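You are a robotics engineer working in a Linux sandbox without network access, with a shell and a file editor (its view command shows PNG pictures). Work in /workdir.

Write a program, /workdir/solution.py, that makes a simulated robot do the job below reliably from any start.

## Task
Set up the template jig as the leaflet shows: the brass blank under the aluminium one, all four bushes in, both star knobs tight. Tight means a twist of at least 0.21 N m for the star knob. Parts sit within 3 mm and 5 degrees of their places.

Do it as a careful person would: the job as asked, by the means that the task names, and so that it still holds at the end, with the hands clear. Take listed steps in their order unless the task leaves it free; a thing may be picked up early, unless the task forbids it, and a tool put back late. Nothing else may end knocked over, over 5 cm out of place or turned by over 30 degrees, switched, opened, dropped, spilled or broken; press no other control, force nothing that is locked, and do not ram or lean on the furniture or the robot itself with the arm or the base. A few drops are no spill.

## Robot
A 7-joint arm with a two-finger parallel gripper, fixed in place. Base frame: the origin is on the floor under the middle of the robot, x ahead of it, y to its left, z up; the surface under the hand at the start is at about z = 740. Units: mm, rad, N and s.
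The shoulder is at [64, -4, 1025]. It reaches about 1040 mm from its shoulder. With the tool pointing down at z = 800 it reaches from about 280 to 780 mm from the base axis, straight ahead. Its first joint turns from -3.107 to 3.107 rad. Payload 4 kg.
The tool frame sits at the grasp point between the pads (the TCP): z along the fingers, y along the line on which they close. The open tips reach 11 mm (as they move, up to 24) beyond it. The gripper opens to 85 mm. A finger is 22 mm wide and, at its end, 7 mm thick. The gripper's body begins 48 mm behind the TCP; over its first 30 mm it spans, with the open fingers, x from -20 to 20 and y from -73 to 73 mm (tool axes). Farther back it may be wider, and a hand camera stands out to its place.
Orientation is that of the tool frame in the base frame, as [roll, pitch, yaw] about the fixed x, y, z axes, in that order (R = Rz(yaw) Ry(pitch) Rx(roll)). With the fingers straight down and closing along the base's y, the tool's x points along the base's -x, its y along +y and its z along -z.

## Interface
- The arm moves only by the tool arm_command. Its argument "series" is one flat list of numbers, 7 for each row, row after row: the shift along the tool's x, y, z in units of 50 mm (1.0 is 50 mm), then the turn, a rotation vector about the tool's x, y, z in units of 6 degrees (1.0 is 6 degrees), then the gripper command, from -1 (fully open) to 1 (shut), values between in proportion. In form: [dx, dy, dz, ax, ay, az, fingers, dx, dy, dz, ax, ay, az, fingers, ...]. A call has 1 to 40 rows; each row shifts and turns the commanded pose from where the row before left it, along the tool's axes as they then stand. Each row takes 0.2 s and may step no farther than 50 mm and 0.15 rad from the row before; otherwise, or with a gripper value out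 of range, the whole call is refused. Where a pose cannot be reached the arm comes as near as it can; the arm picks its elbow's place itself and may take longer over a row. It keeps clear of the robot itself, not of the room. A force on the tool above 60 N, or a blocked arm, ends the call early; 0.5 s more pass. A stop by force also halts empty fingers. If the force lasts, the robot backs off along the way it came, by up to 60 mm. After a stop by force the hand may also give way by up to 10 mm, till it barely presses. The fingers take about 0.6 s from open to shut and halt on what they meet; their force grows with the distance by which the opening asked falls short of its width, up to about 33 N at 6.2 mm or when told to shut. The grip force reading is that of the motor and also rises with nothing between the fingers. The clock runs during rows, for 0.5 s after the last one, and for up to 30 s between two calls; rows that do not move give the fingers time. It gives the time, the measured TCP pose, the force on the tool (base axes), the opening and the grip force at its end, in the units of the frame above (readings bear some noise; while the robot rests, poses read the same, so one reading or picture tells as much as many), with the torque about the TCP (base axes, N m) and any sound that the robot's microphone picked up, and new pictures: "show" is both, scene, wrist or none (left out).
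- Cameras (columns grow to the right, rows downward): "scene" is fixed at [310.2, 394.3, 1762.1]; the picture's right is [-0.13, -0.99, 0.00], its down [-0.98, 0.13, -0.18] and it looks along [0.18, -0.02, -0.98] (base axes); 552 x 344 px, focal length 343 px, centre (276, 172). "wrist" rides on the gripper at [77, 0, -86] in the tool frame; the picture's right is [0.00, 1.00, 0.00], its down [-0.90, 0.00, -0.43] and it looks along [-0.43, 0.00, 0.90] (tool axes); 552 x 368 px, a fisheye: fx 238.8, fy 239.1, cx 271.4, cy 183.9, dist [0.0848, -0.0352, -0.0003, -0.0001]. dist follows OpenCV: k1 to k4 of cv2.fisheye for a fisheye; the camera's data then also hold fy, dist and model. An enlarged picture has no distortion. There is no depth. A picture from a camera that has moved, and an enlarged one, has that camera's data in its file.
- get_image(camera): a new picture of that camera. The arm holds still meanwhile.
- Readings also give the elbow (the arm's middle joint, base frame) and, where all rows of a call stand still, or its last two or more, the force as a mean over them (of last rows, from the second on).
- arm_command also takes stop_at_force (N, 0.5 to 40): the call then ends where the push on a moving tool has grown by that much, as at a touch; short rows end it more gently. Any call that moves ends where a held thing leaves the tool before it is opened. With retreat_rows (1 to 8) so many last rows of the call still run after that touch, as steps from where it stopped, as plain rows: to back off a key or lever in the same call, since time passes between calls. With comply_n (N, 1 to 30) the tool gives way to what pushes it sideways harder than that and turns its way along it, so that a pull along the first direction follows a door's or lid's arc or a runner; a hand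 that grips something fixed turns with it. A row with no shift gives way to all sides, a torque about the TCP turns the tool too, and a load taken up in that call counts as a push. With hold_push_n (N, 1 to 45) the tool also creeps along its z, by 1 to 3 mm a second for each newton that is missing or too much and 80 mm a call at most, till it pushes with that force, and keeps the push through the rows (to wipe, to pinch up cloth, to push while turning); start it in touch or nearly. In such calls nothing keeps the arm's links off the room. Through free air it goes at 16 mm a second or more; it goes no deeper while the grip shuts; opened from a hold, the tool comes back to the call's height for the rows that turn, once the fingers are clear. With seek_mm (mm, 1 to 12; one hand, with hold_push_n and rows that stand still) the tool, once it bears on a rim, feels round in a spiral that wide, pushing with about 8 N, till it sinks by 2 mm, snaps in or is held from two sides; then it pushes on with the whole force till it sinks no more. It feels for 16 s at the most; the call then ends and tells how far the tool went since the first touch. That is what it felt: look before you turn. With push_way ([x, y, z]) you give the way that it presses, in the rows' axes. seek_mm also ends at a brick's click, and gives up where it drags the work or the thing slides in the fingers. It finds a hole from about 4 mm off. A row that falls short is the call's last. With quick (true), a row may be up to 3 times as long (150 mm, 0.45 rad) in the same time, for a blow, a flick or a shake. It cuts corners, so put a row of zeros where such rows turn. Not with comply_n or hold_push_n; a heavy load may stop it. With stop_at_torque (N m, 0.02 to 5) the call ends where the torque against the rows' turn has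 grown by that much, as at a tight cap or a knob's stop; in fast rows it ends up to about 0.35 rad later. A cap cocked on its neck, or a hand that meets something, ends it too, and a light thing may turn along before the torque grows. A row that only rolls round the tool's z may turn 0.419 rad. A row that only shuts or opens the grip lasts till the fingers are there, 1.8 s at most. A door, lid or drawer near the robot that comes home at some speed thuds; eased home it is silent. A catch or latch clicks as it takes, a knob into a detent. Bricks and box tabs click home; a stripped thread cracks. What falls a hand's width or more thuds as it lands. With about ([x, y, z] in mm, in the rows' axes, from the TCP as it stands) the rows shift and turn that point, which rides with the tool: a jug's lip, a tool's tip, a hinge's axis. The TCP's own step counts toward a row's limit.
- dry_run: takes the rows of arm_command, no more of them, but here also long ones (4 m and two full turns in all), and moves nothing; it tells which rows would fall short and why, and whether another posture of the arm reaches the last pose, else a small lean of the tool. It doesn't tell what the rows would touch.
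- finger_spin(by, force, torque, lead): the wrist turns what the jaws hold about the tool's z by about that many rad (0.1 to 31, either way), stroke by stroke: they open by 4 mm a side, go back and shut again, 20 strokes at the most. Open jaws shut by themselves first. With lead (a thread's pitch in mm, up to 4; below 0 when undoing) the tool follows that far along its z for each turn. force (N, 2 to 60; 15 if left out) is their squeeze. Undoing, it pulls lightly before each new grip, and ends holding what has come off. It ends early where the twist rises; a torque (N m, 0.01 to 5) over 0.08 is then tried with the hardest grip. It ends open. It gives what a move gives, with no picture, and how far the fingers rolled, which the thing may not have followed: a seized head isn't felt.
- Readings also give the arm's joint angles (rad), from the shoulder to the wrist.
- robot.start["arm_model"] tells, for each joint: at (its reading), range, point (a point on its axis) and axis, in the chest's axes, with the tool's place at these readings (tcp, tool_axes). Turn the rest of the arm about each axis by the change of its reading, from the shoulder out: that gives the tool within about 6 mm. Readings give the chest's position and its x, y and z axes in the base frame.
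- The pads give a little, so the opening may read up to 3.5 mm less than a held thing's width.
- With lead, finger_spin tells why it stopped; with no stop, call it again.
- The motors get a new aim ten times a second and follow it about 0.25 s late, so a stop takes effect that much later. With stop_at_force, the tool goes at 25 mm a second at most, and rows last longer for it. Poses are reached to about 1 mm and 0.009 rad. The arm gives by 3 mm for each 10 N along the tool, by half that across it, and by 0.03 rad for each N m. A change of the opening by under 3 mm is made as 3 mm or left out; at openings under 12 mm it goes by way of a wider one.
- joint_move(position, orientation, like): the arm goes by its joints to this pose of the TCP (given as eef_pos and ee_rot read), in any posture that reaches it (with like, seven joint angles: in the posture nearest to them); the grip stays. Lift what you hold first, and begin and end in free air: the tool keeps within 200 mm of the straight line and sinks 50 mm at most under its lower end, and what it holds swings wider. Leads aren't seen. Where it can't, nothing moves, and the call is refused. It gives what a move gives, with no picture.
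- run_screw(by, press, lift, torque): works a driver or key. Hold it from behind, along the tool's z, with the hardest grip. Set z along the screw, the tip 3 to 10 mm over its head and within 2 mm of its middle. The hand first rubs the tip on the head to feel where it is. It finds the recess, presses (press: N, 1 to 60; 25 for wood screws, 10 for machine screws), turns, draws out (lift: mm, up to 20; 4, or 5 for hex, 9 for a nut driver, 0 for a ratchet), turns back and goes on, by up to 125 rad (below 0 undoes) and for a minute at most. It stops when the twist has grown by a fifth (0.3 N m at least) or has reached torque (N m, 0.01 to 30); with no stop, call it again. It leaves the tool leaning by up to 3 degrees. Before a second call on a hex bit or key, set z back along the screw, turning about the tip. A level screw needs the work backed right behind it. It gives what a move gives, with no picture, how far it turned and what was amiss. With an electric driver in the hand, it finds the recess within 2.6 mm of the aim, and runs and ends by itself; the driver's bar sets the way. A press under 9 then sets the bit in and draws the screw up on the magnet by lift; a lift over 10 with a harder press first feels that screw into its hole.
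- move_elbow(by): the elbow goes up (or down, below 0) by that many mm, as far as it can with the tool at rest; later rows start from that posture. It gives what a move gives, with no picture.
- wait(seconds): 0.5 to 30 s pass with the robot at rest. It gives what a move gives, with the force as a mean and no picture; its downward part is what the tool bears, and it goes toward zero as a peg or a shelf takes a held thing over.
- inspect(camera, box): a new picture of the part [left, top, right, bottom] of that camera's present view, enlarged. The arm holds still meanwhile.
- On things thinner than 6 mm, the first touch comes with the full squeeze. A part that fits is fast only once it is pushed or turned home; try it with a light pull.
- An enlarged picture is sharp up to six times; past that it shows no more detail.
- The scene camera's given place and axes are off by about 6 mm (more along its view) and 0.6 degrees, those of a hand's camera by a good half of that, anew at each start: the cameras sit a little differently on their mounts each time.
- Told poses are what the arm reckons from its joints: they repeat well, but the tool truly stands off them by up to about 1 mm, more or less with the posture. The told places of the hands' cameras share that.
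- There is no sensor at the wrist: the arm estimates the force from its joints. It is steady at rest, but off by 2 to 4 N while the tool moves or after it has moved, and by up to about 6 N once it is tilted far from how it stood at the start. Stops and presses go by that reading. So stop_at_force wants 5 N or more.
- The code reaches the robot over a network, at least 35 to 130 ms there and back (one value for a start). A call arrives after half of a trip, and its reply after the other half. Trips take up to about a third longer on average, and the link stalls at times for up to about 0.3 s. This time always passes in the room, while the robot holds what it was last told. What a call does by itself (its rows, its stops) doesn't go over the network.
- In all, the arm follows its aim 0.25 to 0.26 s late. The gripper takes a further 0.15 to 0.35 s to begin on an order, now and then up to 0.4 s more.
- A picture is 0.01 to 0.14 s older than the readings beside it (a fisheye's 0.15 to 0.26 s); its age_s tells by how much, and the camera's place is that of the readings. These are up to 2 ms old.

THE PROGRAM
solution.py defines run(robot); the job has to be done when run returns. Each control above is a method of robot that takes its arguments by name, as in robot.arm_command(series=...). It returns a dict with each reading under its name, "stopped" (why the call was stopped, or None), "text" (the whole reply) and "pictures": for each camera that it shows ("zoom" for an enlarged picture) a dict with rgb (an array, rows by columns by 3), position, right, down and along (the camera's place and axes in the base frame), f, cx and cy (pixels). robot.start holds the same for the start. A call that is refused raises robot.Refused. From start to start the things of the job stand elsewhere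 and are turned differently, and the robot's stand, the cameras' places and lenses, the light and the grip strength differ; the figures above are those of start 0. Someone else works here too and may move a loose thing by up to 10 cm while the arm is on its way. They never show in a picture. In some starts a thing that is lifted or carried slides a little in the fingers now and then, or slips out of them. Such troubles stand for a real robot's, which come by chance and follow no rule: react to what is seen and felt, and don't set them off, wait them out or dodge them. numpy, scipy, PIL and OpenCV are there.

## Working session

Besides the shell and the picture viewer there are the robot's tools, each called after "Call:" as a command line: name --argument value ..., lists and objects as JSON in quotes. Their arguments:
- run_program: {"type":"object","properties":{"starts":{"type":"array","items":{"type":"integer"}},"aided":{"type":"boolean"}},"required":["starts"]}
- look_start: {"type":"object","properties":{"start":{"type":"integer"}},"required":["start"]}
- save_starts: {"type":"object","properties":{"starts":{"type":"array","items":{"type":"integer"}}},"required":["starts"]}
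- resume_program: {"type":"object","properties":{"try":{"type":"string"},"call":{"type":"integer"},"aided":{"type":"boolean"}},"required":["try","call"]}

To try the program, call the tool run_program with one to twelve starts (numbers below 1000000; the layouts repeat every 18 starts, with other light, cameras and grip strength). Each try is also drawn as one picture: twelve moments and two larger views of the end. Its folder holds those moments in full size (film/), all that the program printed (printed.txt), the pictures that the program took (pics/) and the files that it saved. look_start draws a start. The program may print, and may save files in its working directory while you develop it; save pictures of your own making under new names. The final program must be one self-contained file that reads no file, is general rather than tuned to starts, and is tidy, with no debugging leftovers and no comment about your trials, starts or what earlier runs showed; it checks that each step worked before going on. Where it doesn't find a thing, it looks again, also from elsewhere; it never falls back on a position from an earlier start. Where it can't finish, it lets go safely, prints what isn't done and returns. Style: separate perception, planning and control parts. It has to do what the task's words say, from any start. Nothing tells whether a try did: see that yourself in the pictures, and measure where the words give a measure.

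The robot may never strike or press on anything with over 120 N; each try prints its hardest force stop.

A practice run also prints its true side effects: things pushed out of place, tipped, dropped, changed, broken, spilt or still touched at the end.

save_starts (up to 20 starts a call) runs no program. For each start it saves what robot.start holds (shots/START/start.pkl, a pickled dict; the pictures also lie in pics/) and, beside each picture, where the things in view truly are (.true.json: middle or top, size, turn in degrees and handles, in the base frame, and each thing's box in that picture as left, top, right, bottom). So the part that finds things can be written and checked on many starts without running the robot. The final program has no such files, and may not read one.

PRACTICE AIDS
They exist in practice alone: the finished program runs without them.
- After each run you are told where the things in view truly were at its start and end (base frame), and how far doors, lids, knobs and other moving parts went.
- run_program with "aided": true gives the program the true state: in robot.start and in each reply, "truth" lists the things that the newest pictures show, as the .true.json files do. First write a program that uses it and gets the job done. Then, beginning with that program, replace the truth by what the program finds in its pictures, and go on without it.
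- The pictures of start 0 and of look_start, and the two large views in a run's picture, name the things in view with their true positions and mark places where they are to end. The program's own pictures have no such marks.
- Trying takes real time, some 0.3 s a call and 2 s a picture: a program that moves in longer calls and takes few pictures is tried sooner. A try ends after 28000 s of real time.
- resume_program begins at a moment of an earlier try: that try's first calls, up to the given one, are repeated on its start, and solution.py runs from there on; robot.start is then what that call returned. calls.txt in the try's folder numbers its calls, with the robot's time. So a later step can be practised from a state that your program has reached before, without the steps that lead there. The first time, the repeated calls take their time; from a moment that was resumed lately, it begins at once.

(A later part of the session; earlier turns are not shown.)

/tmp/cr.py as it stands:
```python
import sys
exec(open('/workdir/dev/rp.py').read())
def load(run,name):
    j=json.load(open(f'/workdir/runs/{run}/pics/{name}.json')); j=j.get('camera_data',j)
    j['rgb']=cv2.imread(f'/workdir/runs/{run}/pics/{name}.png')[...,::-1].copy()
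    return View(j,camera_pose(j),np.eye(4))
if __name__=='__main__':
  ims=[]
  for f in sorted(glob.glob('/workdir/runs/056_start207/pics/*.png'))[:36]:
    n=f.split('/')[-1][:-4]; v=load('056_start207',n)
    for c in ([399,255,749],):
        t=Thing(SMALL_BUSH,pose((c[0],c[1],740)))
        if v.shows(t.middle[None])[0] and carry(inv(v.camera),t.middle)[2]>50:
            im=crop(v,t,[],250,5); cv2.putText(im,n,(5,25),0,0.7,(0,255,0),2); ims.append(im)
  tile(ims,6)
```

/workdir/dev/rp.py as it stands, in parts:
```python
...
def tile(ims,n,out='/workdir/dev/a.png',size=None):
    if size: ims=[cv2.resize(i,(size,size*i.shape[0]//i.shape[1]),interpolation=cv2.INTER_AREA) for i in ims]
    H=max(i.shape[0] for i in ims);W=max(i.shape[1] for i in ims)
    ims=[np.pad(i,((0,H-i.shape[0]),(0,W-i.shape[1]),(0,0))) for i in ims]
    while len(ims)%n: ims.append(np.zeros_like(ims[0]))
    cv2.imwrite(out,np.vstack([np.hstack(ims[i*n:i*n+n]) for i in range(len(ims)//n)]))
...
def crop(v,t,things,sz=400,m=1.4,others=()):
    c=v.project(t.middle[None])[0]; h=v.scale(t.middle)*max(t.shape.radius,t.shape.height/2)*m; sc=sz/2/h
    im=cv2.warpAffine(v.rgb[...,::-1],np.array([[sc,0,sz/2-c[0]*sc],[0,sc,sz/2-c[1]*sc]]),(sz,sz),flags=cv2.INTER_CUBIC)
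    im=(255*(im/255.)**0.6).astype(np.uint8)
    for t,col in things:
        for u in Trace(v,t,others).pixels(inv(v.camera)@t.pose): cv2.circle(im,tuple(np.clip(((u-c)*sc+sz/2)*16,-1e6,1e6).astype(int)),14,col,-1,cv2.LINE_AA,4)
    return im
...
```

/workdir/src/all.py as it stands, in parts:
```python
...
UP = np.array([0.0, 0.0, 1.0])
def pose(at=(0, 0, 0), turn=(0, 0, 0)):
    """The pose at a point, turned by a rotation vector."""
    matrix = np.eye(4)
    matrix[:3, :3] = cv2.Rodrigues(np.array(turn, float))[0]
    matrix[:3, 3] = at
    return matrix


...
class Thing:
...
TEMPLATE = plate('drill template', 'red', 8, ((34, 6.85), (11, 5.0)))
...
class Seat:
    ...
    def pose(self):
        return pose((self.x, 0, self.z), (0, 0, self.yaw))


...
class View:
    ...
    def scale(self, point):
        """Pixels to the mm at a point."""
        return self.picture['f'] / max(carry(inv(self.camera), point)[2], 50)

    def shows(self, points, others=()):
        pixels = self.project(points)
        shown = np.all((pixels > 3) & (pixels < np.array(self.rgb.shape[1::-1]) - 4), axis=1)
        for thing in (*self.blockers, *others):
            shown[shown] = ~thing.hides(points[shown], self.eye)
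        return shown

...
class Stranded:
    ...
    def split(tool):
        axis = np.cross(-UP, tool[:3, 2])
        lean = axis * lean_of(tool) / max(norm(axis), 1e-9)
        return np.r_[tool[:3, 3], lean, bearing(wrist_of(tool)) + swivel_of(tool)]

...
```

Call:
run_program --starts '[235,236,237,238,239,240,241,242,243,244,245,246]'

```text
start 235: the program ran to its end; ended at 953 s after 303 calls; force stops 0; side effects: none; picture: runs/061_start235/film.png
truly, at the start (base frame, mm): locating pin middle [522.0, -541.0, 766.0], turned 180.0 degrees; locating pin middle [478.0, -541.0, 766.0], turned 180.0 degrees; brown backing board middle [190.0, -658.0, 755.0], turned 180.0 degrees; brass blank middle [5.0, -486.0, 753.0], turned 180.0 degrees; long aluminium blank middle [5.0, -658.0, 753.0], turned 180.0 degrees; red drill template middle [5.0, -572.0, 756.0], turned 180.0 degrees; large drill bush middle [583.0, -511.0, 749.0], turned 15.0 degrees; small drill bush middle [155.0, -383.0, 749.0], turned 108.0 degrees; small drill bush middle [210.0, -380.0, 749.0], turned -7.0 degrees; large drill bush middle [502.0, -589.0, 749.0], turned 89.0 degrees; blue heel spacer middle [539.0, -447.0, 750.0], turned 172.0 degrees; strap clamp middle [465.0, -427.0, 745.0], turned -114.0 degrees; blue heel spacer middle [387.0, -397.0, 750.0], turned 39.0 degrees; strap clamp middle [274.0, -401.0, 745.0], turned 35.0 degrees; star knob middle [178.0, -594.0, 754.0], turned 70.0 degrees; star knob middle [302.0, -670.0, 754.0], turned 81.0 degrees
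truly, at the end (base frame, mm): locating pin middle [313.0, -501.0, 767.0], turned 176.0 degrees; locating pin middle [207.0, -500.0, 767.0], turned -178.0 degrees; brown backing board middle [260.0, -501.0, 759.0], turned 180.0 degrees; brass blank middle [259.0, -500.0, 763.0], turned 180.0 degrees; long aluminium blank middle [259.0, -500.0, 766.0], turned 180.0 degrees; red drill template middle [259.0, -500.0, 772.0], turned 179.0 degrees; large drill bush middle [293.0, -501.0, 777.0], turned -1.0 degrees; small drill bush middle [270.0, -500.0, 777.0], turned 105.0 degrees; small drill bush middle [248.0, -500.0, 777.0], turned -5.0 degrees; large drill bush middle [225.0, -500.0, 777.0], turned 149.0 degrees; blue heel spacer middle [386.0, -502.0, 766.0], turned -152.0 degrees; strap clamp middle [360.0, -501.0, 781.0], turned 0.0 degrees; strap clamp middle [160.0, -502.0, 781.0], turned -180.0 degrees; star knob middle [160.0, -501.0, 801.0], turned 21.0 degrees; star knob middle [360.0, -501.0, 801.0], turned 17.0 degrees; brass thumb nut middle [-130.0, -569.0, 746.0], turned -90.0 degrees
The jig is set up and both knobs are tight.

start 236: the program ran to its end; ended at 916 s after 303 calls; force stops 0; side effects: none; picture: runs/061_start236/film.png
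truly, at the start (base frame, mm): locating pin middle [522.0, -491.0, 766.0], turned 180.0 degrees; locating pin middle [478.0, -491.0, 766.0], turned 180.0 degrees; brown backing board middle [190.0, -608.0, 755.0], turned 180.0 degrees; brass blank middle [5.0, -436.0, 753.0], turned 180.0 degrees; long aluminium blank middle [5.0, -608.0, 753.0], turned 180.0 degrees; red drill template middle [5.0, -522.0, 756.0], turned 180.0 degrees; large drill bush middle [383.0, -361.0, 749.0], turned -144.0 degrees; small drill bush middle [548.0, -650.0, 749.0], turned -147.0 degrees; small drill bush middle [318.0, -631.0, 749.0], turned -99.0 degrees; large drill bush middle [591.0, -500.0, 749.0], turned 167.0 degrees; blue heel spacer middle [578.0, -583.0, 750.0], turned 73.0 degrees; strap clamp middle [393.0, -649.0, 745.0], turned -19.0 degrees; blue heel spacer middle [586.0, -355.0, 750.0], turned 159.0 degrees; strap clamp middle [494.0, -579.0, 745.0], turned 27.0 degrees; star knob middle [263.0, -313.0, 754.0], turned 43.0 degrees; star knob middle [390.0, -253.0, 754.0], turned 48.0 degrees
truly, at the end (base frame, mm): locating pin middle [313.0, -451.0, 767.0], turned -180.0 degrees; locating pin middle [207.0, -451.0, 767.0], turned 178.0 degrees; brown backing board middle [260.0, -451.0, 759.0], turned 180.0 degrees; brass blank middle [260.0, -451.0, 763.0], turned -180.0 degrees; long aluminium blank middle [260.0, -452.0, 766.0], turned 180.0 degrees; red drill template middle [260.0, -452.0, 772.0], turned -180.0 degrees; large drill bush middle [227.0, -452.0, 777.0], turned -143.0 degrees; small drill bush middle [271.0, -451.0, 777.0], turned -104.0 degrees; small drill bush middle [249.0, -452.0, 777.0], turned -97.0 degrees; large drill bush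 middle [294.0, -452.0, 777.0], turned 152.0 degrees; blue heel spacer middle [386.0, -452.0, 766.0], turned 117.0 degrees; strap clamp middle [160.0, -451.0, 781.0], turned 180.0 degrees; strap clamp middle [360.0, -451.0, 781.0], turned 0.0 degrees; star knob middle [160.0, -451.0, 801.0], turned 15.0 degrees; star knob middle [360.0, -451.0, 801.0], turned 18.0 degrees; brass thumb nut middle [-130.0, -519.0, 746.0], turned -90.0 degrees
The jig is set up and both knobs are tight.

start 237: the program ran to its end; ended at 875 s after 292 calls; force stops 0; side effects: none; picture: runs/061_start237/film.png
truly, at the start (base frame, mm): locating pin middle [572.0, -491.0, 766.0], turned 180.0 degrees; locating pin middle [528.0, -491.0, 766.0], turned 180.0 degrees; brown backing board middle [240.0, -608.0, 755.0], turned -180.0 degrees; brass blank middle [55.0, -439.0, 753.0], turned 179.0 degrees; long aluminium blank middle [55.0, -608.0, 753.0], turned -180.0 degrees; red drill template middle [55.0, -522.0, 756.0], turned -180.0 degrees; large drill bush middle [450.0, -645.0, 749.0], turned 89.0 degrees; small drill bush middle [276.0, -366.0, 749.0], turned -122.0 degrees; small drill bush middle [211.0, -319.0, 749.0], turned 25.0 degrees; large drill bush middle [455.0, -558.0, 749.0], turned 4.0 degrees; blue heel spacer middle [639.0, -501.0, 750.0], turned 22.0 degrees; strap clamp middle [373.0, -609.0, 745.0], turned 168.0 degrees; blue heel spacer middle [528.0, -529.0, 750.0], turned -2.0 degrees; strap clamp middle [385.0, -344.0, 745.0], turned 166.0 degrees; star knob middle [333.0, -506.0, 754.0], turned 75.0 degrees; star knob middle [589.0, -277.0, 754.0], turned 41.0 degrees
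truly, at the end (base frame, mm): locating pin middle [363.0, -451.0, 766.0], turned 179.0 degrees; locating pin middle [257.0, -451.0, 767.0], turned 180.0 degrees; brown backing board middle [310.0, -451.0, 759.0], turned -180.0 degrees; brass blank middle [310.0, -451.0, 763.0], turned -180.0 degrees; long aluminium blank middle [310.0, -451.0, 766.0], turned -180.0 degrees; red drill template middle [310.0, -451.0, 772.0], turned -180.0 degrees; large drill bush middle [344.0, -451.0, 777.0], turned 134.0 degrees; small drill bush middle [299.0, -452.0, 777.0], turned -122.0 degrees; small drill bush middle [321.0, -451.0, 777.0], turned 42.0 degrees; large drill bush middle [276.0, -451.0, 777.0], turned 6.0 degrees; blue heel spacer middle [435.0, -451.0, 766.0], turned 7.0 degrees; strap clamp middle [410.0, -452.0, 781.0], turned 0.0 degrees; strap clamp middle [210.0, -451.0, 781.0], turned -180.0 degrees; star knob middle [210.0, -451.0, 801.0], turned 15.0 degrees; star knob middle [410.0, -451.0, 801.0], turned 12.0 degrees; brass thumb nut middle [-80.0, -519.0, 746.0], turned -90.0 degrees
The jig is set up and both knobs are tight.

start 238: the program ran to its end; ended at 912 s after 303 calls; force stops 0; side effects: none; picture: runs/061_start238/film.png
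truly, at the start (base frame, mm): locating pin middle [541.0, 522.0, 766.0], turned -90.0 degrees; locating pin middle [541.0, 478.0, 766.0], turned -90.0 degrees; brown backing board middle [658.0, 190.0, 755.0], turned -90.0 degrees; brass blank middle [486.0, 5.0, 753.0], turned -90.0 degrees; long aluminium blank middle [658.0, 5.0, 753.0], turned -90.0 degrees; red drill template middle [572.0, 5.0, 756.0], turned -90.0 degrees; large drill bush middle [627.0, 495.0, 749.0], turned 40.0 degrees; small drill bush middle [404.0, 306.0, 749.0], turned 70.0 degrees; small drill bush middle [355.0, 349.0, 749.0], turned 30.0 degrees; large drill bush middle [632.0, 422.0, 749.0], turned -75.0 degrees; blue heel spacer middle [629.0, 306.0, 750.0], turned 173.0 degrees; strap clamp middle [386.0, 442.0, 745.0], turned -170.0 degrees; blue heel spacer middle [675.0, 548.0, 750.0], turned -149.0 degrees; strap clamp middle [451.0, 553.0, 745.0], turned -43.0 degrees; star knob middle [538.0, 590.0, 754.0], turned 100.0 degrees; star knob middle [375.0, 516.0, 754.0], turned 62.0 degrees
truly, at the end (base frame, mm): locating pin middle [501.0, 313.0, 766.0], turned -91.0 degrees; locating pin middle [501.0, 207.0, 767.0], turned -91.0 degrees; brown backing board middle [502.0, 260.0, 759.0], turned -90.0 degrees; brass blank middle [501.0, 260.0, 763.0], turned -90.0 degrees; long aluminium blank middle [501.0, 260.0, 766.0], turned -90.0 degrees; red drill template middle [502.0, 260.0, 772.0], turned -90.0 degrees; large drill bush middle [501.0, 293.0, 777.0], turned 71.0 degrees; small drill bush middle [502.0, 249.0, 777.0], turned 71.0 degrees; small drill bush middle [501.0, 270.0, 777.0], turned 45.0 degrees; large drill bush middle [502.0, 225.0, 777.0],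 turned -76.0 degrees; strap clamp middle [501.0, 160.0, 781.0], turned -90.0 degrees; blue heel spacer middle [501.0, 385.0, 766.0], turned -104.0 degrees; strap clamp middle [501.0, 359.0, 781.0], turned 90.0 degrees; star knob middle [501.0, 360.0, 801.0], turned 108.0 degrees; star knob middle [501.0, 160.0, 801.0], turned -11.0 degrees; brass thumb nut middle [569.0, -130.0, 746.0], turned 0.0 degrees
Trying again: the small bush does not lie as it was seen.
The jig is set up and both knobs are tight.

start 239: the program ran to its end; ended at 1009 s after 324 calls; force stops 0; side effects: none; picture: runs/061_start239/film.png
truly, at the start (base frame, mm): locating pin middle [541.0, 522.0, 766.0], turned -90.0 degrees; locating pin middle [541.0, 478.0, 766.0], turned -90.0 degrees; brown backing board middle [658.0, 190.0, 755.0], turned -90.0 degrees; brass blank middle [486.0, 5.0, 753.0], turned -90.0 degrees; long aluminium blank middle [658.0, 5.0, 753.0], turned -90.0 degrees; red drill template middle [572.0, 5.0, 756.0], turned -90.0 degrees; large drill bush middle [418.0, 397.0, 749.0], turned -110.0 degrees; small drill bush middle [590.0, 425.0, 749.0], turned 21.0 degrees; small drill bush middle [605.0, 363.0, 749.0], turned -14.0 degrees; large drill bush middle [321.0, 542.0, 749.0], turned -10.0 degrees; blue heel spacer middle [410.0, 173.0, 750.0], turned 2.0 degrees; strap clamp middle [656.0, 339.0, 745.0], turned -109.0 degrees; blue heel spacer middle [637.0, 493.0, 750.0], turned 76.0 degrees; strap clamp middle [709.0, 559.0, 745.0], turned 116.0 degrees; star knob middle [591.0, 518.0, 754.0], turned -91.0 degrees; star knob middle [391.0, 495.0, 754.0], turned -155.0 degrees
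truly, at the end (base frame, mm): locating pin middle [501.0, 313.0, 767.0], turned -91.0 degrees; locating pin middle [501.0, 207.0, 767.0], turned -90.0 degrees; brown backing board middle [501.0, 260.0, 759.0], turned -90.0 degrees; brass blank middle [501.0, 261.0, 763.0], turned -90.0 degrees; long aluminium blank middle [501.0, 261.0, 766.0], turned -90.0 degrees; red drill template middle [502.0, 261.0, 772.0], turned -90.0 degrees; large drill bush middle [502.0, 226.0, 777.0], turned -107.0 degrees; small drill bush middle [502.0, 272.0, 777.0], turned 21.0 degrees; small drill bush middle [502.0, 250.0, 777.0], turned -15.0 degrees; large drill bush middle [502.0, 295.0, 777.0], turned 35.0 degrees; strap clamp middle [502.0, 161.0, 781.0], turned -90.0 degrees; blue heel spacer middle [501.0, 386.0, 766.0], turned 135.0 degrees; strap clamp middle [501.0, 360.0, 781.0], turned 90.0 degrees; star knob middle [501.0, 360.0, 801.0], turned -135.0 degrees; star knob middle [501.0, 160.0, 801.0], turned 170.0 degrees; template jig leaflet middle [843.0, 171.0, 873.0], turned -79.0 degrees
Trying again: the aluminium blank slipped out of the fingers.
The jig is set up and both knobs are tight.

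start 240: the program ran to its end; ended at 901 s after 299 calls; force stops 0; side effects: none; picture: runs/061_start240/film.png
truly, at the start (base frame, mm): locating pin middle [572.0, -541.0, 766.0], turned 180.0 degrees; locating pin middle [528.0, -541.0, 766.0], turned 180.0 degrees; brown backing board middle [240.0, -658.0, 755.0], turned -180.0 degrees; brass blank middle [55.0, -486.0, 753.0], turned -180.0 degrees; long aluminium blank middle [55.0, -658.0, 753.0], turned -180.0 degrees; red drill template middle [55.0, -572.0, 756.0], turned -180.0 degrees; large drill bush middle [336.0, -327.0, 749.0], turned 180.0 degrees; small drill bush middle [188.0, -272.0, 749.0], turned 140.0 degrees; small drill bush middle [253.0, -421.0, 749.0], turned -49.0 degrees; large drill bush middle [436.0, -399.0, 749.0], turned 83.0 degrees; blue heel spacer middle [479.0, -685.0, 750.0], turned 141.0 degrees; strap clamp middle [279.0, -583.0, 745.0], turned -50.0 degrees; blue heel spacer middle [380.0, -631.0, 750.0], turned -102.0 degrees; strap clamp middle [486.0, -597.0, 745.0], turned -131.0 degrees; star knob middle [406.0, -314.0, 754.0], turned -142.0 degrees; star knob middle [573.0, -425.0, 754.0], turned -131.0 degrees
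truly, at the end (base frame, mm): locating pin middle [363.0, -501.0, 767.0], turned 180.0 degrees; locating pin middle [257.0, -501.0, 766.0], turned 180.0 degrees; brown backing board middle [310.0, -501.0, 759.0], turned 180.0 degrees; brass blank middle [309.0, -501.0, 763.0], turned 180.0 degrees; long aluminium blank middle [310.0, -501.0, 766.0], turned 180.0 degrees; red drill template middle [310.0, -502.0, 772.0], turned 180.0 degrees; large drill bush middle [344.0, -502.0, 777.0], turned 180.0 degrees; small drill bush middle [321.0, -502.0, 777.0], turned 79.0 degrees; small drill bush middle [299.0, -501.0, 777.0], turned -48.0 degrees; large drill bush middle [276.0, -502.0, 777.0], turned 82.0 degrees; blue heel spacer middle [436.0, -501.0, 766.0], turned -174.0 degrees; strap clamp middle [210.0, -502.0, 781.0], turned 180.0 degrees; strap clamp middle [410.0, -502.0, 781.0], turned 0.0 degrees; star knob middle [210.0, -501.0, 801.0], turned -159.0 degrees; star knob middle [410.0, -501.0, 801.0], turned -168.0 degrees; brass thumb nut middle [-80.0, -569.0, 746.0], turned -90.0 degrees
The jig is set up and both knobs are tight.

start 241: the program ran to its end; ended at 920 s after 296 calls; force stops 0; side effects: none; picture: runs/061_start241/film.png
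truly, at the start (base frame, mm): locating pin middle [522.0, -541.0, 766.0], turned 180.0 degrees; locating pin middle [478.0, -541.0, 766.0], turned 180.0 degrees; brown backing board middle [190.0, -658.0, 755.0], turned -180.0 degrees; brass blank middle [4.0, -480.0, 753.0], turned 179.0 degrees; long aluminium blank middle [5.0, -658.0, 753.0], turned -180.0 degrees; red drill template middle [5.0, -572.0, 756.0], turned -180.0 degrees; large drill bush middle [122.0, -582.0, 749.0], turned 14.0 degrees; small drill bush middle [344.0, -612.0, 749.0], turned 128.0 degrees; small drill bush middle [21.0, -802.0, 749.0], turned -1.0 degrees; large drill bush middle [383.0, -367.0, 749.0], turned -70.0 degrees; blue heel spacer middle [490.0, -602.0, 750.0], turned 102.0 degrees; strap clamp middle [328.0, -667.0, 745.0], turned -19.0 degrees; blue heel spacer middle [331.0, -420.0, 750.0], turned -173.0 degrees; strap clamp middle [532.0, -669.0, 745.0], turned 78.0 degrees; star knob middle [571.0, -417.0, 754.0], turned -157.0 degrees; star knob middle [513.0, -365.0, 754.0], turned -11.0 degrees
truly, at the end (base frame, mm): locating pin middle [313.0, -501.0, 767.0], turned 179.0 degrees; locating pin middle [207.0, -501.0, 767.0], turned 178.0 degrees; brass blank middle [261.0, -501.0, 763.0], turned -180.0 degrees; long aluminium blank middle [261.0, -501.0, 766.0], turned -180.0 degrees; red drill template middle [260.0, -502.0, 772.0], turned -180.0 degrees; large drill bush middle [227.0, -502.0, 777.0], turned 15.0 degrees; small drill bush middle [250.0, -502.0, 777.0], turned 130.0 degrees; small drill bush middle [271.0, -501.0, 777.0], turned -121.0 degrees; large drill bush middle [294.0, -502.0, 777.0], turned -71.0 degrees; blue heel spacer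 middle [386.0, -501.0, 766.0], turned 118.0 degrees; strap clamp middle [160.0, -501.0, 781.0], turned 180.0 degrees; strap clamp middle [360.0, -501.0, 781.0], turned 0.0 degrees; star knob middle [360.0, -501.0, 801.0], turned -166.0 degrees; star knob middle [160.0, -501.0, 801.0], turned -41.0 degrees; brass thumb nut middle [-130.0, -569.0, 746.0], turned -90.0 degrees
The jig is set up and both knobs are tight.

start 242: the program ran to its end; ended at 924 s after 291 calls; force stops 0; side effects: none; picture: runs/061_start242/film.png
truly, at the start (base frame, mm): locating pin middle [572.0, -491.0, 766.0], turned 180.0 degrees; locating pin middle [528.0, -491.0, 766.0], turned 180.0 degrees; brown backing board middle [240.0, -608.0, 755.0], turned 180.0 degrees; brass blank middle [55.0, -436.0, 753.0], turned 180.0 degrees; long aluminium blank middle [55.0, -608.0, 753.0], turned 180.0 degrees; red drill template middle [55.0, -522.0, 756.0], turned 180.0 degrees; large drill bush middle [565.0, -432.0, 749.0], turned -34.0 degrees; small drill bush middle [643.0, -486.0, 749.0], turned 149.0 degrees; small drill bush middle [299.0, -374.0, 749.0], turned 154.0 degrees; large drill bush middle [227.0, -370.0, 749.0], turned -103.0 degrees; blue heel spacer middle [544.0, -360.0, 750.0], turned 37.0 degrees; strap clamp middle [513.0, -588.0, 745.0], turned -126.0 degrees; blue heel spacer middle [413.0, -306.0, 750.0], turned -44.0 degrees; strap clamp middle [653.0, -554.0, 745.0], turned 168.0 degrees; star knob middle [603.0, -654.0, 754.0], turned -144.0 degrees; star knob middle [317.0, -285.0, 754.0], turned 147.0 degrees
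truly, at the end (base frame, mm): locating pin middle [363.0, -451.0, 767.0], turned 180.0 degrees; locating pin middle [257.0, -451.0, 767.0], turned 179.0 degrees; brown backing board middle [310.0, -451.0, 759.0], turned 180.0 degrees; brass blank middle [310.0, -451.0, 763.0], turned 180.0 degrees; long aluminium blank middle [310.0, -451.0, 766.0], turned 180.0 degrees; red drill template middle [309.0, -451.0, 772.0], turned 180.0 degrees; large drill bush middle [343.0, -452.0, 777.0], turned -35.0 degrees; small drill bush middle [320.0, -452.0, 777.0], turned 150.0 degrees; small drill bush middle [299.0, -451.0, 777.0], turned 155.0 degrees; large drill bush middle [275.0, -451.0, 777.0], turned -104.0 degrees; blue heel spacer middle [436.0, -451.0, 766.0], turned 39.0 degrees; strap clamp middle [210.0, -451.0, 781.0], turned 180.0 degrees; strap clamp middle [409.0, -451.0, 781.0], turned 0.0 degrees; star knob middle [410.0, -451.0, 801.0], turned -167.0 degrees; star knob middle [210.0, -451.0, 801.0], turned 78.0 degrees; brass thumb nut middle [-80.0, -519.0, 746.0], turned -90.0 degrees
The jig is set up and both knobs are tight.

start 243: the program ran to its end; ended at 927 s after 292 calls; force stops 0; side effects: none; picture: runs/061_start243/film.png
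truly, at the start (base frame, mm): locating pin middle [541.0, 522.0, 766.0], turned -90.0 degrees; locating pin middle [541.0, 478.0, 766.0], turned -90.0 degrees; brown backing board middle [658.0, 190.0, 755.0], turned -90.0 degrees; brass blank middle [486.0, 5.0, 753.0], turned -90.0 degrees; long aluminium blank middle [658.0, 5.0, 753.0], turned -90.0 degrees; red drill template middle [572.0, 5.0, 756.0], turned -90.0 degrees; large drill bush middle [747.0, 530.0, 749.0], turned 143.0 degrees; small drill bush middle [330.0, 91.0, 749.0], turned 133.0 degrees; small drill bush middle [399.0, 255.0, 749.0], turned -77.0 degrees; large drill bush middle [635.0, 332.0, 749.0], turned 8.0 degrees; blue heel spacer middle [680.0, 424.0, 750.0], turned 173.0 degrees; strap clamp middle [434.0, 487.0, 745.0], turned 174.0 degrees; blue heel spacer middle [411.0, 414.0, 750.0], turned 148.0 degrees; strap clamp middle [607.0, 600.0, 745.0], turned 68.0 degrees; star knob middle [619.0, 427.0, 754.0], turned 121.0 degrees; star knob middle [309.0, 565.0, 754.0], turned 101.0 degrees
truly, at the end (base frame, mm): locating pin middle [501.0, 313.0, 766.0], turned -90.0 degrees; locating pin middle [502.0, 207.0, 767.0], turned -89.0 degrees; brown backing board middle [502.0, 260.0, 759.0], turned -90.0 degrees; brass blank middle [502.0, 260.0, 763.0], turned -90.0 degrees; long aluminium blank middle [502.0, 260.0, 766.0], turned -89.0 degrees; red drill template middle [502.0, 260.0, 772.0], turned -89.0 degrees; large drill bush middle [501.0, 294.0, 777.0], turned -157.0 degrees; small drill bush middle [502.0, 271.0, 777.0], turned 59.0 degrees; small drill bush middle [502.0, 250.0, 777.0], turned -77.0 degrees; large drill bush middle [502.0, 227.0, 777.0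], turned 10.0 degrees; blue heel spacer middle [501.0, 385.0, 766.0], turned -161.0 degrees; strap clamp middle [501.0, 160.0, 781.0], turned -90.0 degrees; strap clamp middle [501.0, 360.0, 781.0], turned 90.0 degrees; star knob middle [501.0, 160.0, 801.0], turned 48.0 degrees; star knob middle [501.0, 360.0, 801.0], turned 47.0 degrees; brass thumb nut middle [569.0, -130.0, 746.0], turned 0.0 degrees
The jig is set up and both knobs are tight.

start 244: the program ran to its end; ended at 1000 s after 317 calls; force stops 0; side effects: none; picture: runs/061_start244/film.png
truly, at the start (base frame, mm): locating pin middle [541.0, 522.0, 766.0], turned -90.0 degrees; locating pin middle [541.0, 478.0, 766.0], turned -90.0 degrees; brown backing board middle [658.0, 190.0, 755.0], turned -90.0 degrees; brass blank middle [486.0, 5.0, 753.0], turned -90.0 degrees; long aluminium blank middle [658.0, 5.0, 753.0], turned -90.0 degrees; red drill template middle [576.0, 5.0, 756.0], turned -91.0 degrees; large drill bush middle [619.0, 463.0, 749.0], turned 102.0 degrees; small drill bush middle [362.0, 417.0, 749.0], turned 139.0 degrees; small drill bush middle [407.0, 358.0, 749.0], turned -4.0 degrees; large drill bush middle [354.0, 474.0, 749.0], turned -30.0 degrees; blue heel spacer middle [434.0, 244.0, 750.0], turned -118.0 degrees; strap clamp middle [592.0, 337.0, 745.0], turned 102.0 degrees; blue heel spacer middle [312.0, 420.0, 750.0], turned -175.0 degrees; strap clamp middle [486.0, 595.0, 745.0], turned 157.0 degrees; star knob middle [604.0, 611.0, 754.0], turned -111.0 degrees; star knob middle [647.0, 399.0, 754.0], turned 96.0 degrees
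truly, at the end (base frame, mm): locating pin middle [501.0, 314.0, 767.0], turned -91.0 degrees; locating pin middle [501.0, 208.0, 767.0], turned -89.0 degrees; brown backing board middle [501.0, 260.0, 759.0], turned -90.0 degrees; brass blank middle [501.0, 261.0, 763.0], turned -90.0 degrees; long aluminium blank middle [501.0, 260.0, 766.0], turned -90.0 degrees; red drill template middle [501.0, 261.0, 772.0], turned -90.0 degrees; large drill bush middle [501.0, 227.0, 777.0], turned 103.0 degrees; small drill bush middle [502.0, 272.0, 777.0], turned 137.0 degrees; small drill bush middle [501.0, 250.0, 777.0], turned -3.0 degrees; large drill bush middle [502.0, 295.0, 777.0], turned -30.0 degrees; blue heel spacer middle [501.0, 135.0, 766.0], turned -44.0 degrees; strap clamp middle [501.0, 160.0, 781.0], turned -90.0 degrees; blue heel spacer middle [501.0, 386.0, 766.0], turned -175.0 degrees; strap clamp middle [502.0, 360.0, 781.0], turned 90.0 degrees; star knob middle [501.0, 360.0, 801.0], turned -76.0 degrees; star knob middle [501.0, 160.0, 801.0], turned 49.0 degrees
Trying again: the small bush did not stay as it was put.
The jig is set up and both knobs are tight.

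start 245: the program ran to its end; ended at 926 s after 296 calls; force stops 0; side effects: none; picture: runs/061_start245/film.png
truly, at the start (base frame, mm): brown backing board middle [658.0, 140.0, 755.0], turned -90.0 degrees; brass blank middle [486.0, -45.0, 753.0], turned -90.0 degrees; long aluminium blank middle [658.0, -45.0, 753.0], turned -90.0 degrees; red drill template middle [572.0, -45.0, 756.0], turned -90.0 degrees; large drill bush middle [587.0, 306.0, 749.0], turned 59.0 degrees; small drill bush middle [307.0, 350.0, 749.0], turned 41.0 degrees; small drill bush middle [448.0, 410.0, 749.0], turned -132.0 degrees; large drill bush middle [615.0, 371.0, 749.0], turned -159.0 degrees; blue heel spacer middle [353.0, 544.0, 750.0], turned -157.0 degrees; strap clamp middle [599.0, 96.0, 745.0], turned -79.0 degrees; blue heel spacer middle [493.0, 413.0, 750.0], turned -114.0 degrees; strap clamp middle [705.0, 484.0, 745.0], turned -110.0 degrees; star knob middle [606.0, 494.0, 754.0], turned -22.0 degrees; star knob middle [413.0, 305.0, 754.0], turned -47.0 degrees
truly, at the end (base frame, mm): locating pin middle [501.0, 263.0, 766.0], turned -90.0 degrees; locating pin middle [501.0, 157.0, 767.0], turned -91.0 degrees; brown backing board middle [501.0, 211.0, 759.0], turned -90.0 degrees; long aluminium blank middle [501.0, 211.0, 766.0], turned -90.0 degrees; red drill template middle [500.0, 210.0, 772.0], turned -90.0 degrees; large drill bush middle [501.0, 176.0, 777.0], turned 59.0 degrees; small drill bush middle [501.0, 221.0, 777.0], turned 42.0 degrees; small drill bush middle [500.0, 199.0, 777.0], turned -131.0 degrees; large drill bush middle [501.0, 244.0, 777.0], turned -159.0 degrees; blue heel spacer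 middle [501.0, 337.0, 766.0], turned -37.0 degrees; strap clamp middle [501.0, 110.0, 781.0], turned -90.0 degrees; strap clamp middle [502.0, 310.0, 781.0], turned 90.0 degrees; star knob middle [501.0, 310.0, 801.0], turned -72.0 degrees; star knob middle [501.0, 110.0, 801.0], turned -69.0 degrees; template jig leaflet middle [851.0, 197.0, 873.0], turned -94.0 degrees; brass thumb nut middle [569.0, -180.0, 746.0], turned 0.0 degrees
The jig is set up and both knobs are tight.

start 246: the program ran to its end; ended at 1002 s after 319 calls; force stops 0; side effects: none; picture: runs/061_start246/film.png
truly, at the start (base frame, mm): locating pin middle [541.0, 522.0, 766.0], turned -90.0 degrees; locating pin middle [541.0, 478.0, 766.0], turned -90.0 degrees; brown backing board middle [658.0, 190.0, 755.0], turned -90.0 degrees; brass blank middle [486.0, 5.0, 753.0], turned -90.0 degrees; long aluminium blank middle [658.0, 5.0, 753.0], turned -90.0 degrees; red drill template middle [572.0, 5.0, 756.0], turned -90.0 degrees; large drill bush middle [703.0, 481.0, 749.0], turned 149.0 degrees; small drill bush middle [580.0, 394.0, 749.0], turned -66.0 degrees; small drill bush middle [415.0, 193.0, 749.0], turned 113.0 degrees; large drill bush middle [408.0, 393.0, 749.0], turned 77.0 degrees; blue heel spacer middle [369.0, 213.0, 750.0], turned 143.0 degrees; strap clamp middle [678.0, 399.0, 745.0], turned -41.0 degrees; blue heel spacer middle [598.0, 457.0, 750.0], turned -95.0 degrees; strap clamp middle [648.0, 559.0, 745.0], turned 164.0 degrees; star knob middle [679.0, 331.0, 754.0], turned 18.0 degrees; star knob middle [358.0, 369.0, 754.0], turned 48.0 degrees
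truly, at the end (base frame, mm): locating pin middle [501.0, 313.0, 766.0], turned -89.0 degrees; locating pin middle [501.0, 207.0, 766.0], turned -90.0 degrees; brown backing board middle [501.0, 260.0, 759.0], turned -90.0 degrees; brass blank middle [501.0, 260.0, 763.0], turned -90.0 degrees; long aluminium blank middle [501.0, 260.0, 766.0], turned -90.0 degrees; red drill template middle [501.0, 260.0, 772.0], turned -90.0 degrees; large drill bush middle [502.0, 294.0, 777.0], turned -180.0 degrees; small drill bush middle [501.0, 271.0, 777.0], turned -39.0 degrees; small drill bush middle [501.0, 249.0, 777.0], turned 112.0 degrees; large drill bush middle [501.0, 226.0, 777.0], turned 76.0 degrees; strap clamp middle [502.0, 160.0, 781.0], turned -90.0 degrees; blue heel spacer middle [501.0, 386.0, 766.0], turned -50.0 degrees; strap clamp middle [501.0, 360.0, 781.0], turned 90.0 degrees; star knob middle [501.0, 360.0, 801.0], turned -16.0 degrees; star knob middle [501.0, 160.0, 801.0], turned -11.0 degrees; brass thumb nut middle [569.0, -130.0, 746.0], turned 0.0 degrees
Trying again: the aluminium blank slipped out of the fingers.
The jig is set up and both knobs are tight.
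```

```bash
cd /workdir; export OMP_NUM_THREADS=1; ls runs/061_start244/film; cat > /tmp/end.py <<'E'
exec(open('/tmp/cr.py').read().split("if __name__")[0])
import re
ims=[]
for n in range(235,247):
    run=f'061_start{n}'; fs=sorted(glob.glob(f'/workdir/runs/{run}/pics/*_zoom.png'))
    # the look-back picture of the last bush / clamp: pick the late zoom that shows the template's middle largest
    mid={235:(260,-501),236:(260,-451),237:(310,-451),238:(501,260),239:(501,260),240:(310,-501),241:(260,-501),242:(310,-451),243:(501,260),244:(501,260),245:(501,210),246:(501,260)}[n]
    t=Thing(TEMPLATE,pose((*mid,768))); best=None
    for f in fs[-22:]:
        v=load(run,f.split('/')[-1][:-4]); ax=np.array([1,0,0]) if mid[1]<0 else np.array([0,1,0])
        pts=np.array([t.middle+ax*k+UP*10 for k in (-40,0,40)]); s=v.shows(pts).sum()*10+v.scale(t.middle)
        if best is None or s>best[0]: best=(s,v,f)
    im=crop(best[1],t,[],380,1.3); cv2.putText(im,str(n),(5,25),0,.8,(0,255,0),2); ims.append(im)
tile(ims,4)
E
python /tmp/end.py
```

```text
00_0s.png
01_42s.png
02_69s.png
03_104s.png
04_146s.png
05_182s.png
06_255s.png
07_324s.png
08_470s.png
09_751s.png
10_864s.png
11_1000s.png
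```

View /workdir/dev/a.png

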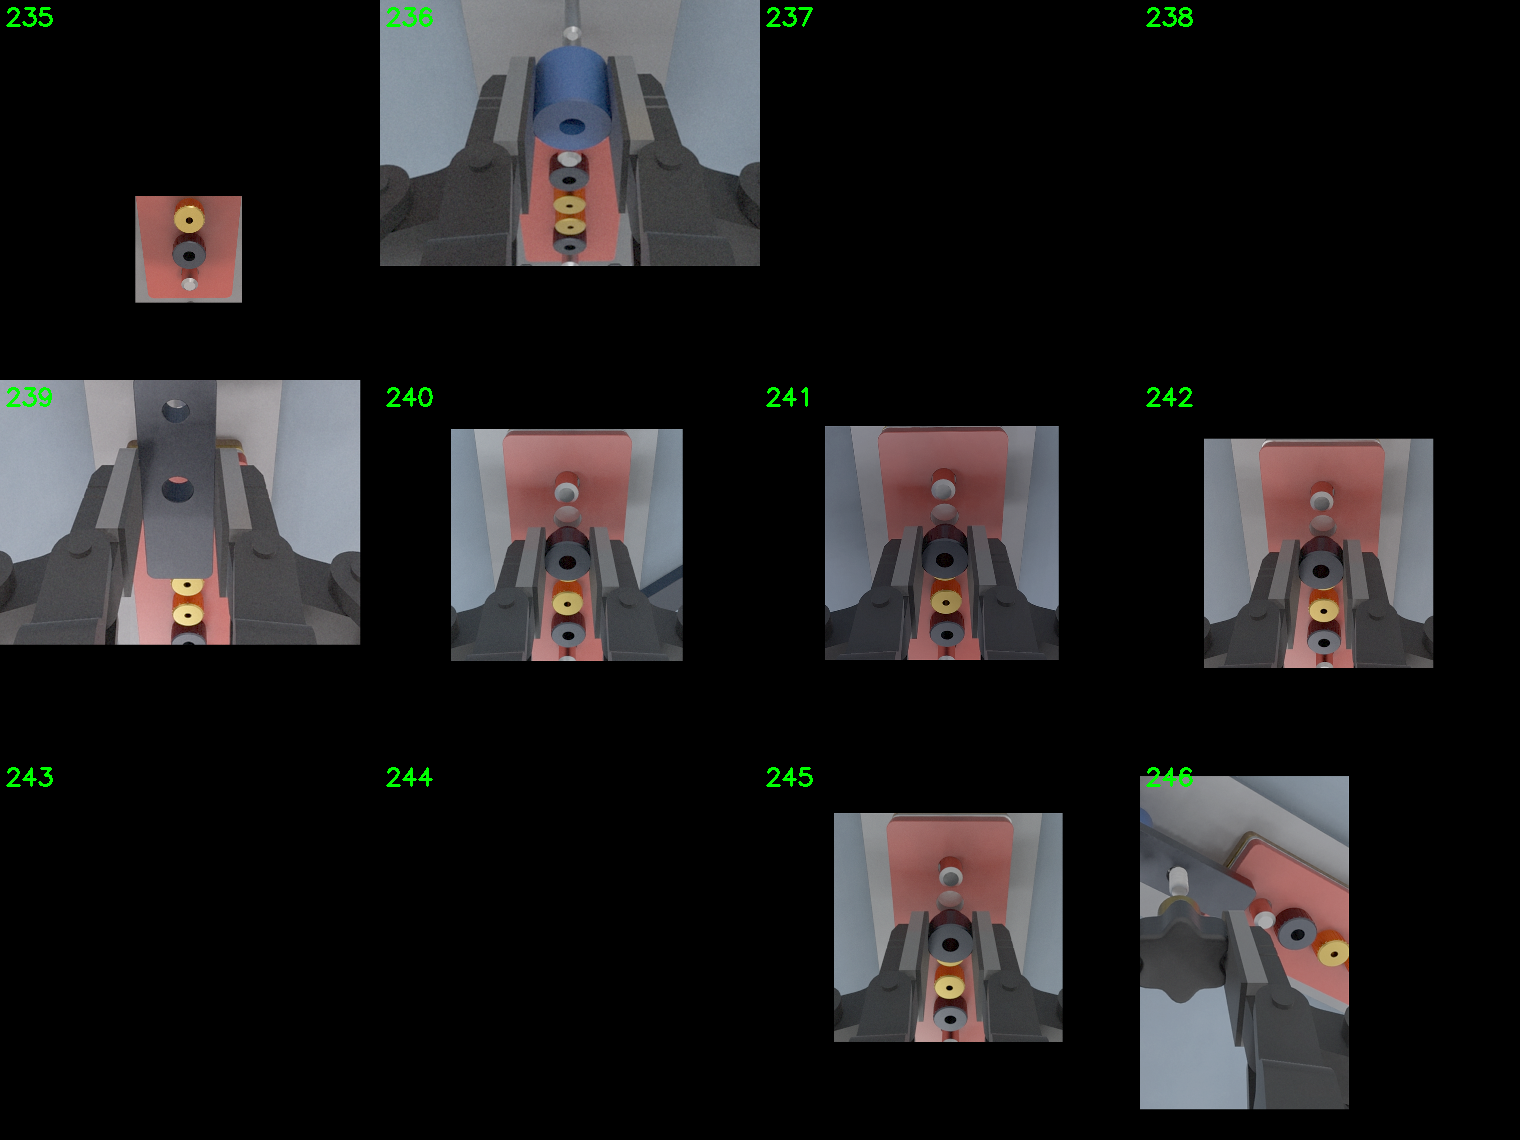

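```bash
cd /workdir; python -c "
import cv2,glob,numpy as np
ims=[]
for n in range(235,247):
    im=cv2.imread(f'runs/061_start{n}/film.png'); h,w=im.shape[:2]
    c=im[600:,640:]; c=cv2.resize(c,(512,320)); cv2.putText(c,str(n),(5,310),0,.8,(0,255,0),2); ims.append(c)
cv2.imwrite('dev/a.png',np.vstack([np.hstack(ims[i:i+3]) for i in range(0,12,3)]))
fs=sorted(glob.glob('runs/061_start244/pics/*_zoom.png'))[29:53]
ims=[]
for f in fs:
    c=cv2.resize(cv2.imread(f),(250,250),interpolation=cv2.INTER_AREA); cv2.putText(c,f.split('/')[-1][:3],(5,20),0,.6,(0,255,0),2); ims.append(c)
cv2.imwrite('dev/b.png',np.vstack([np.hstack(ims[i:i+6]) for i in range(0,24,6)]))
"
```

```text
(no output)
```

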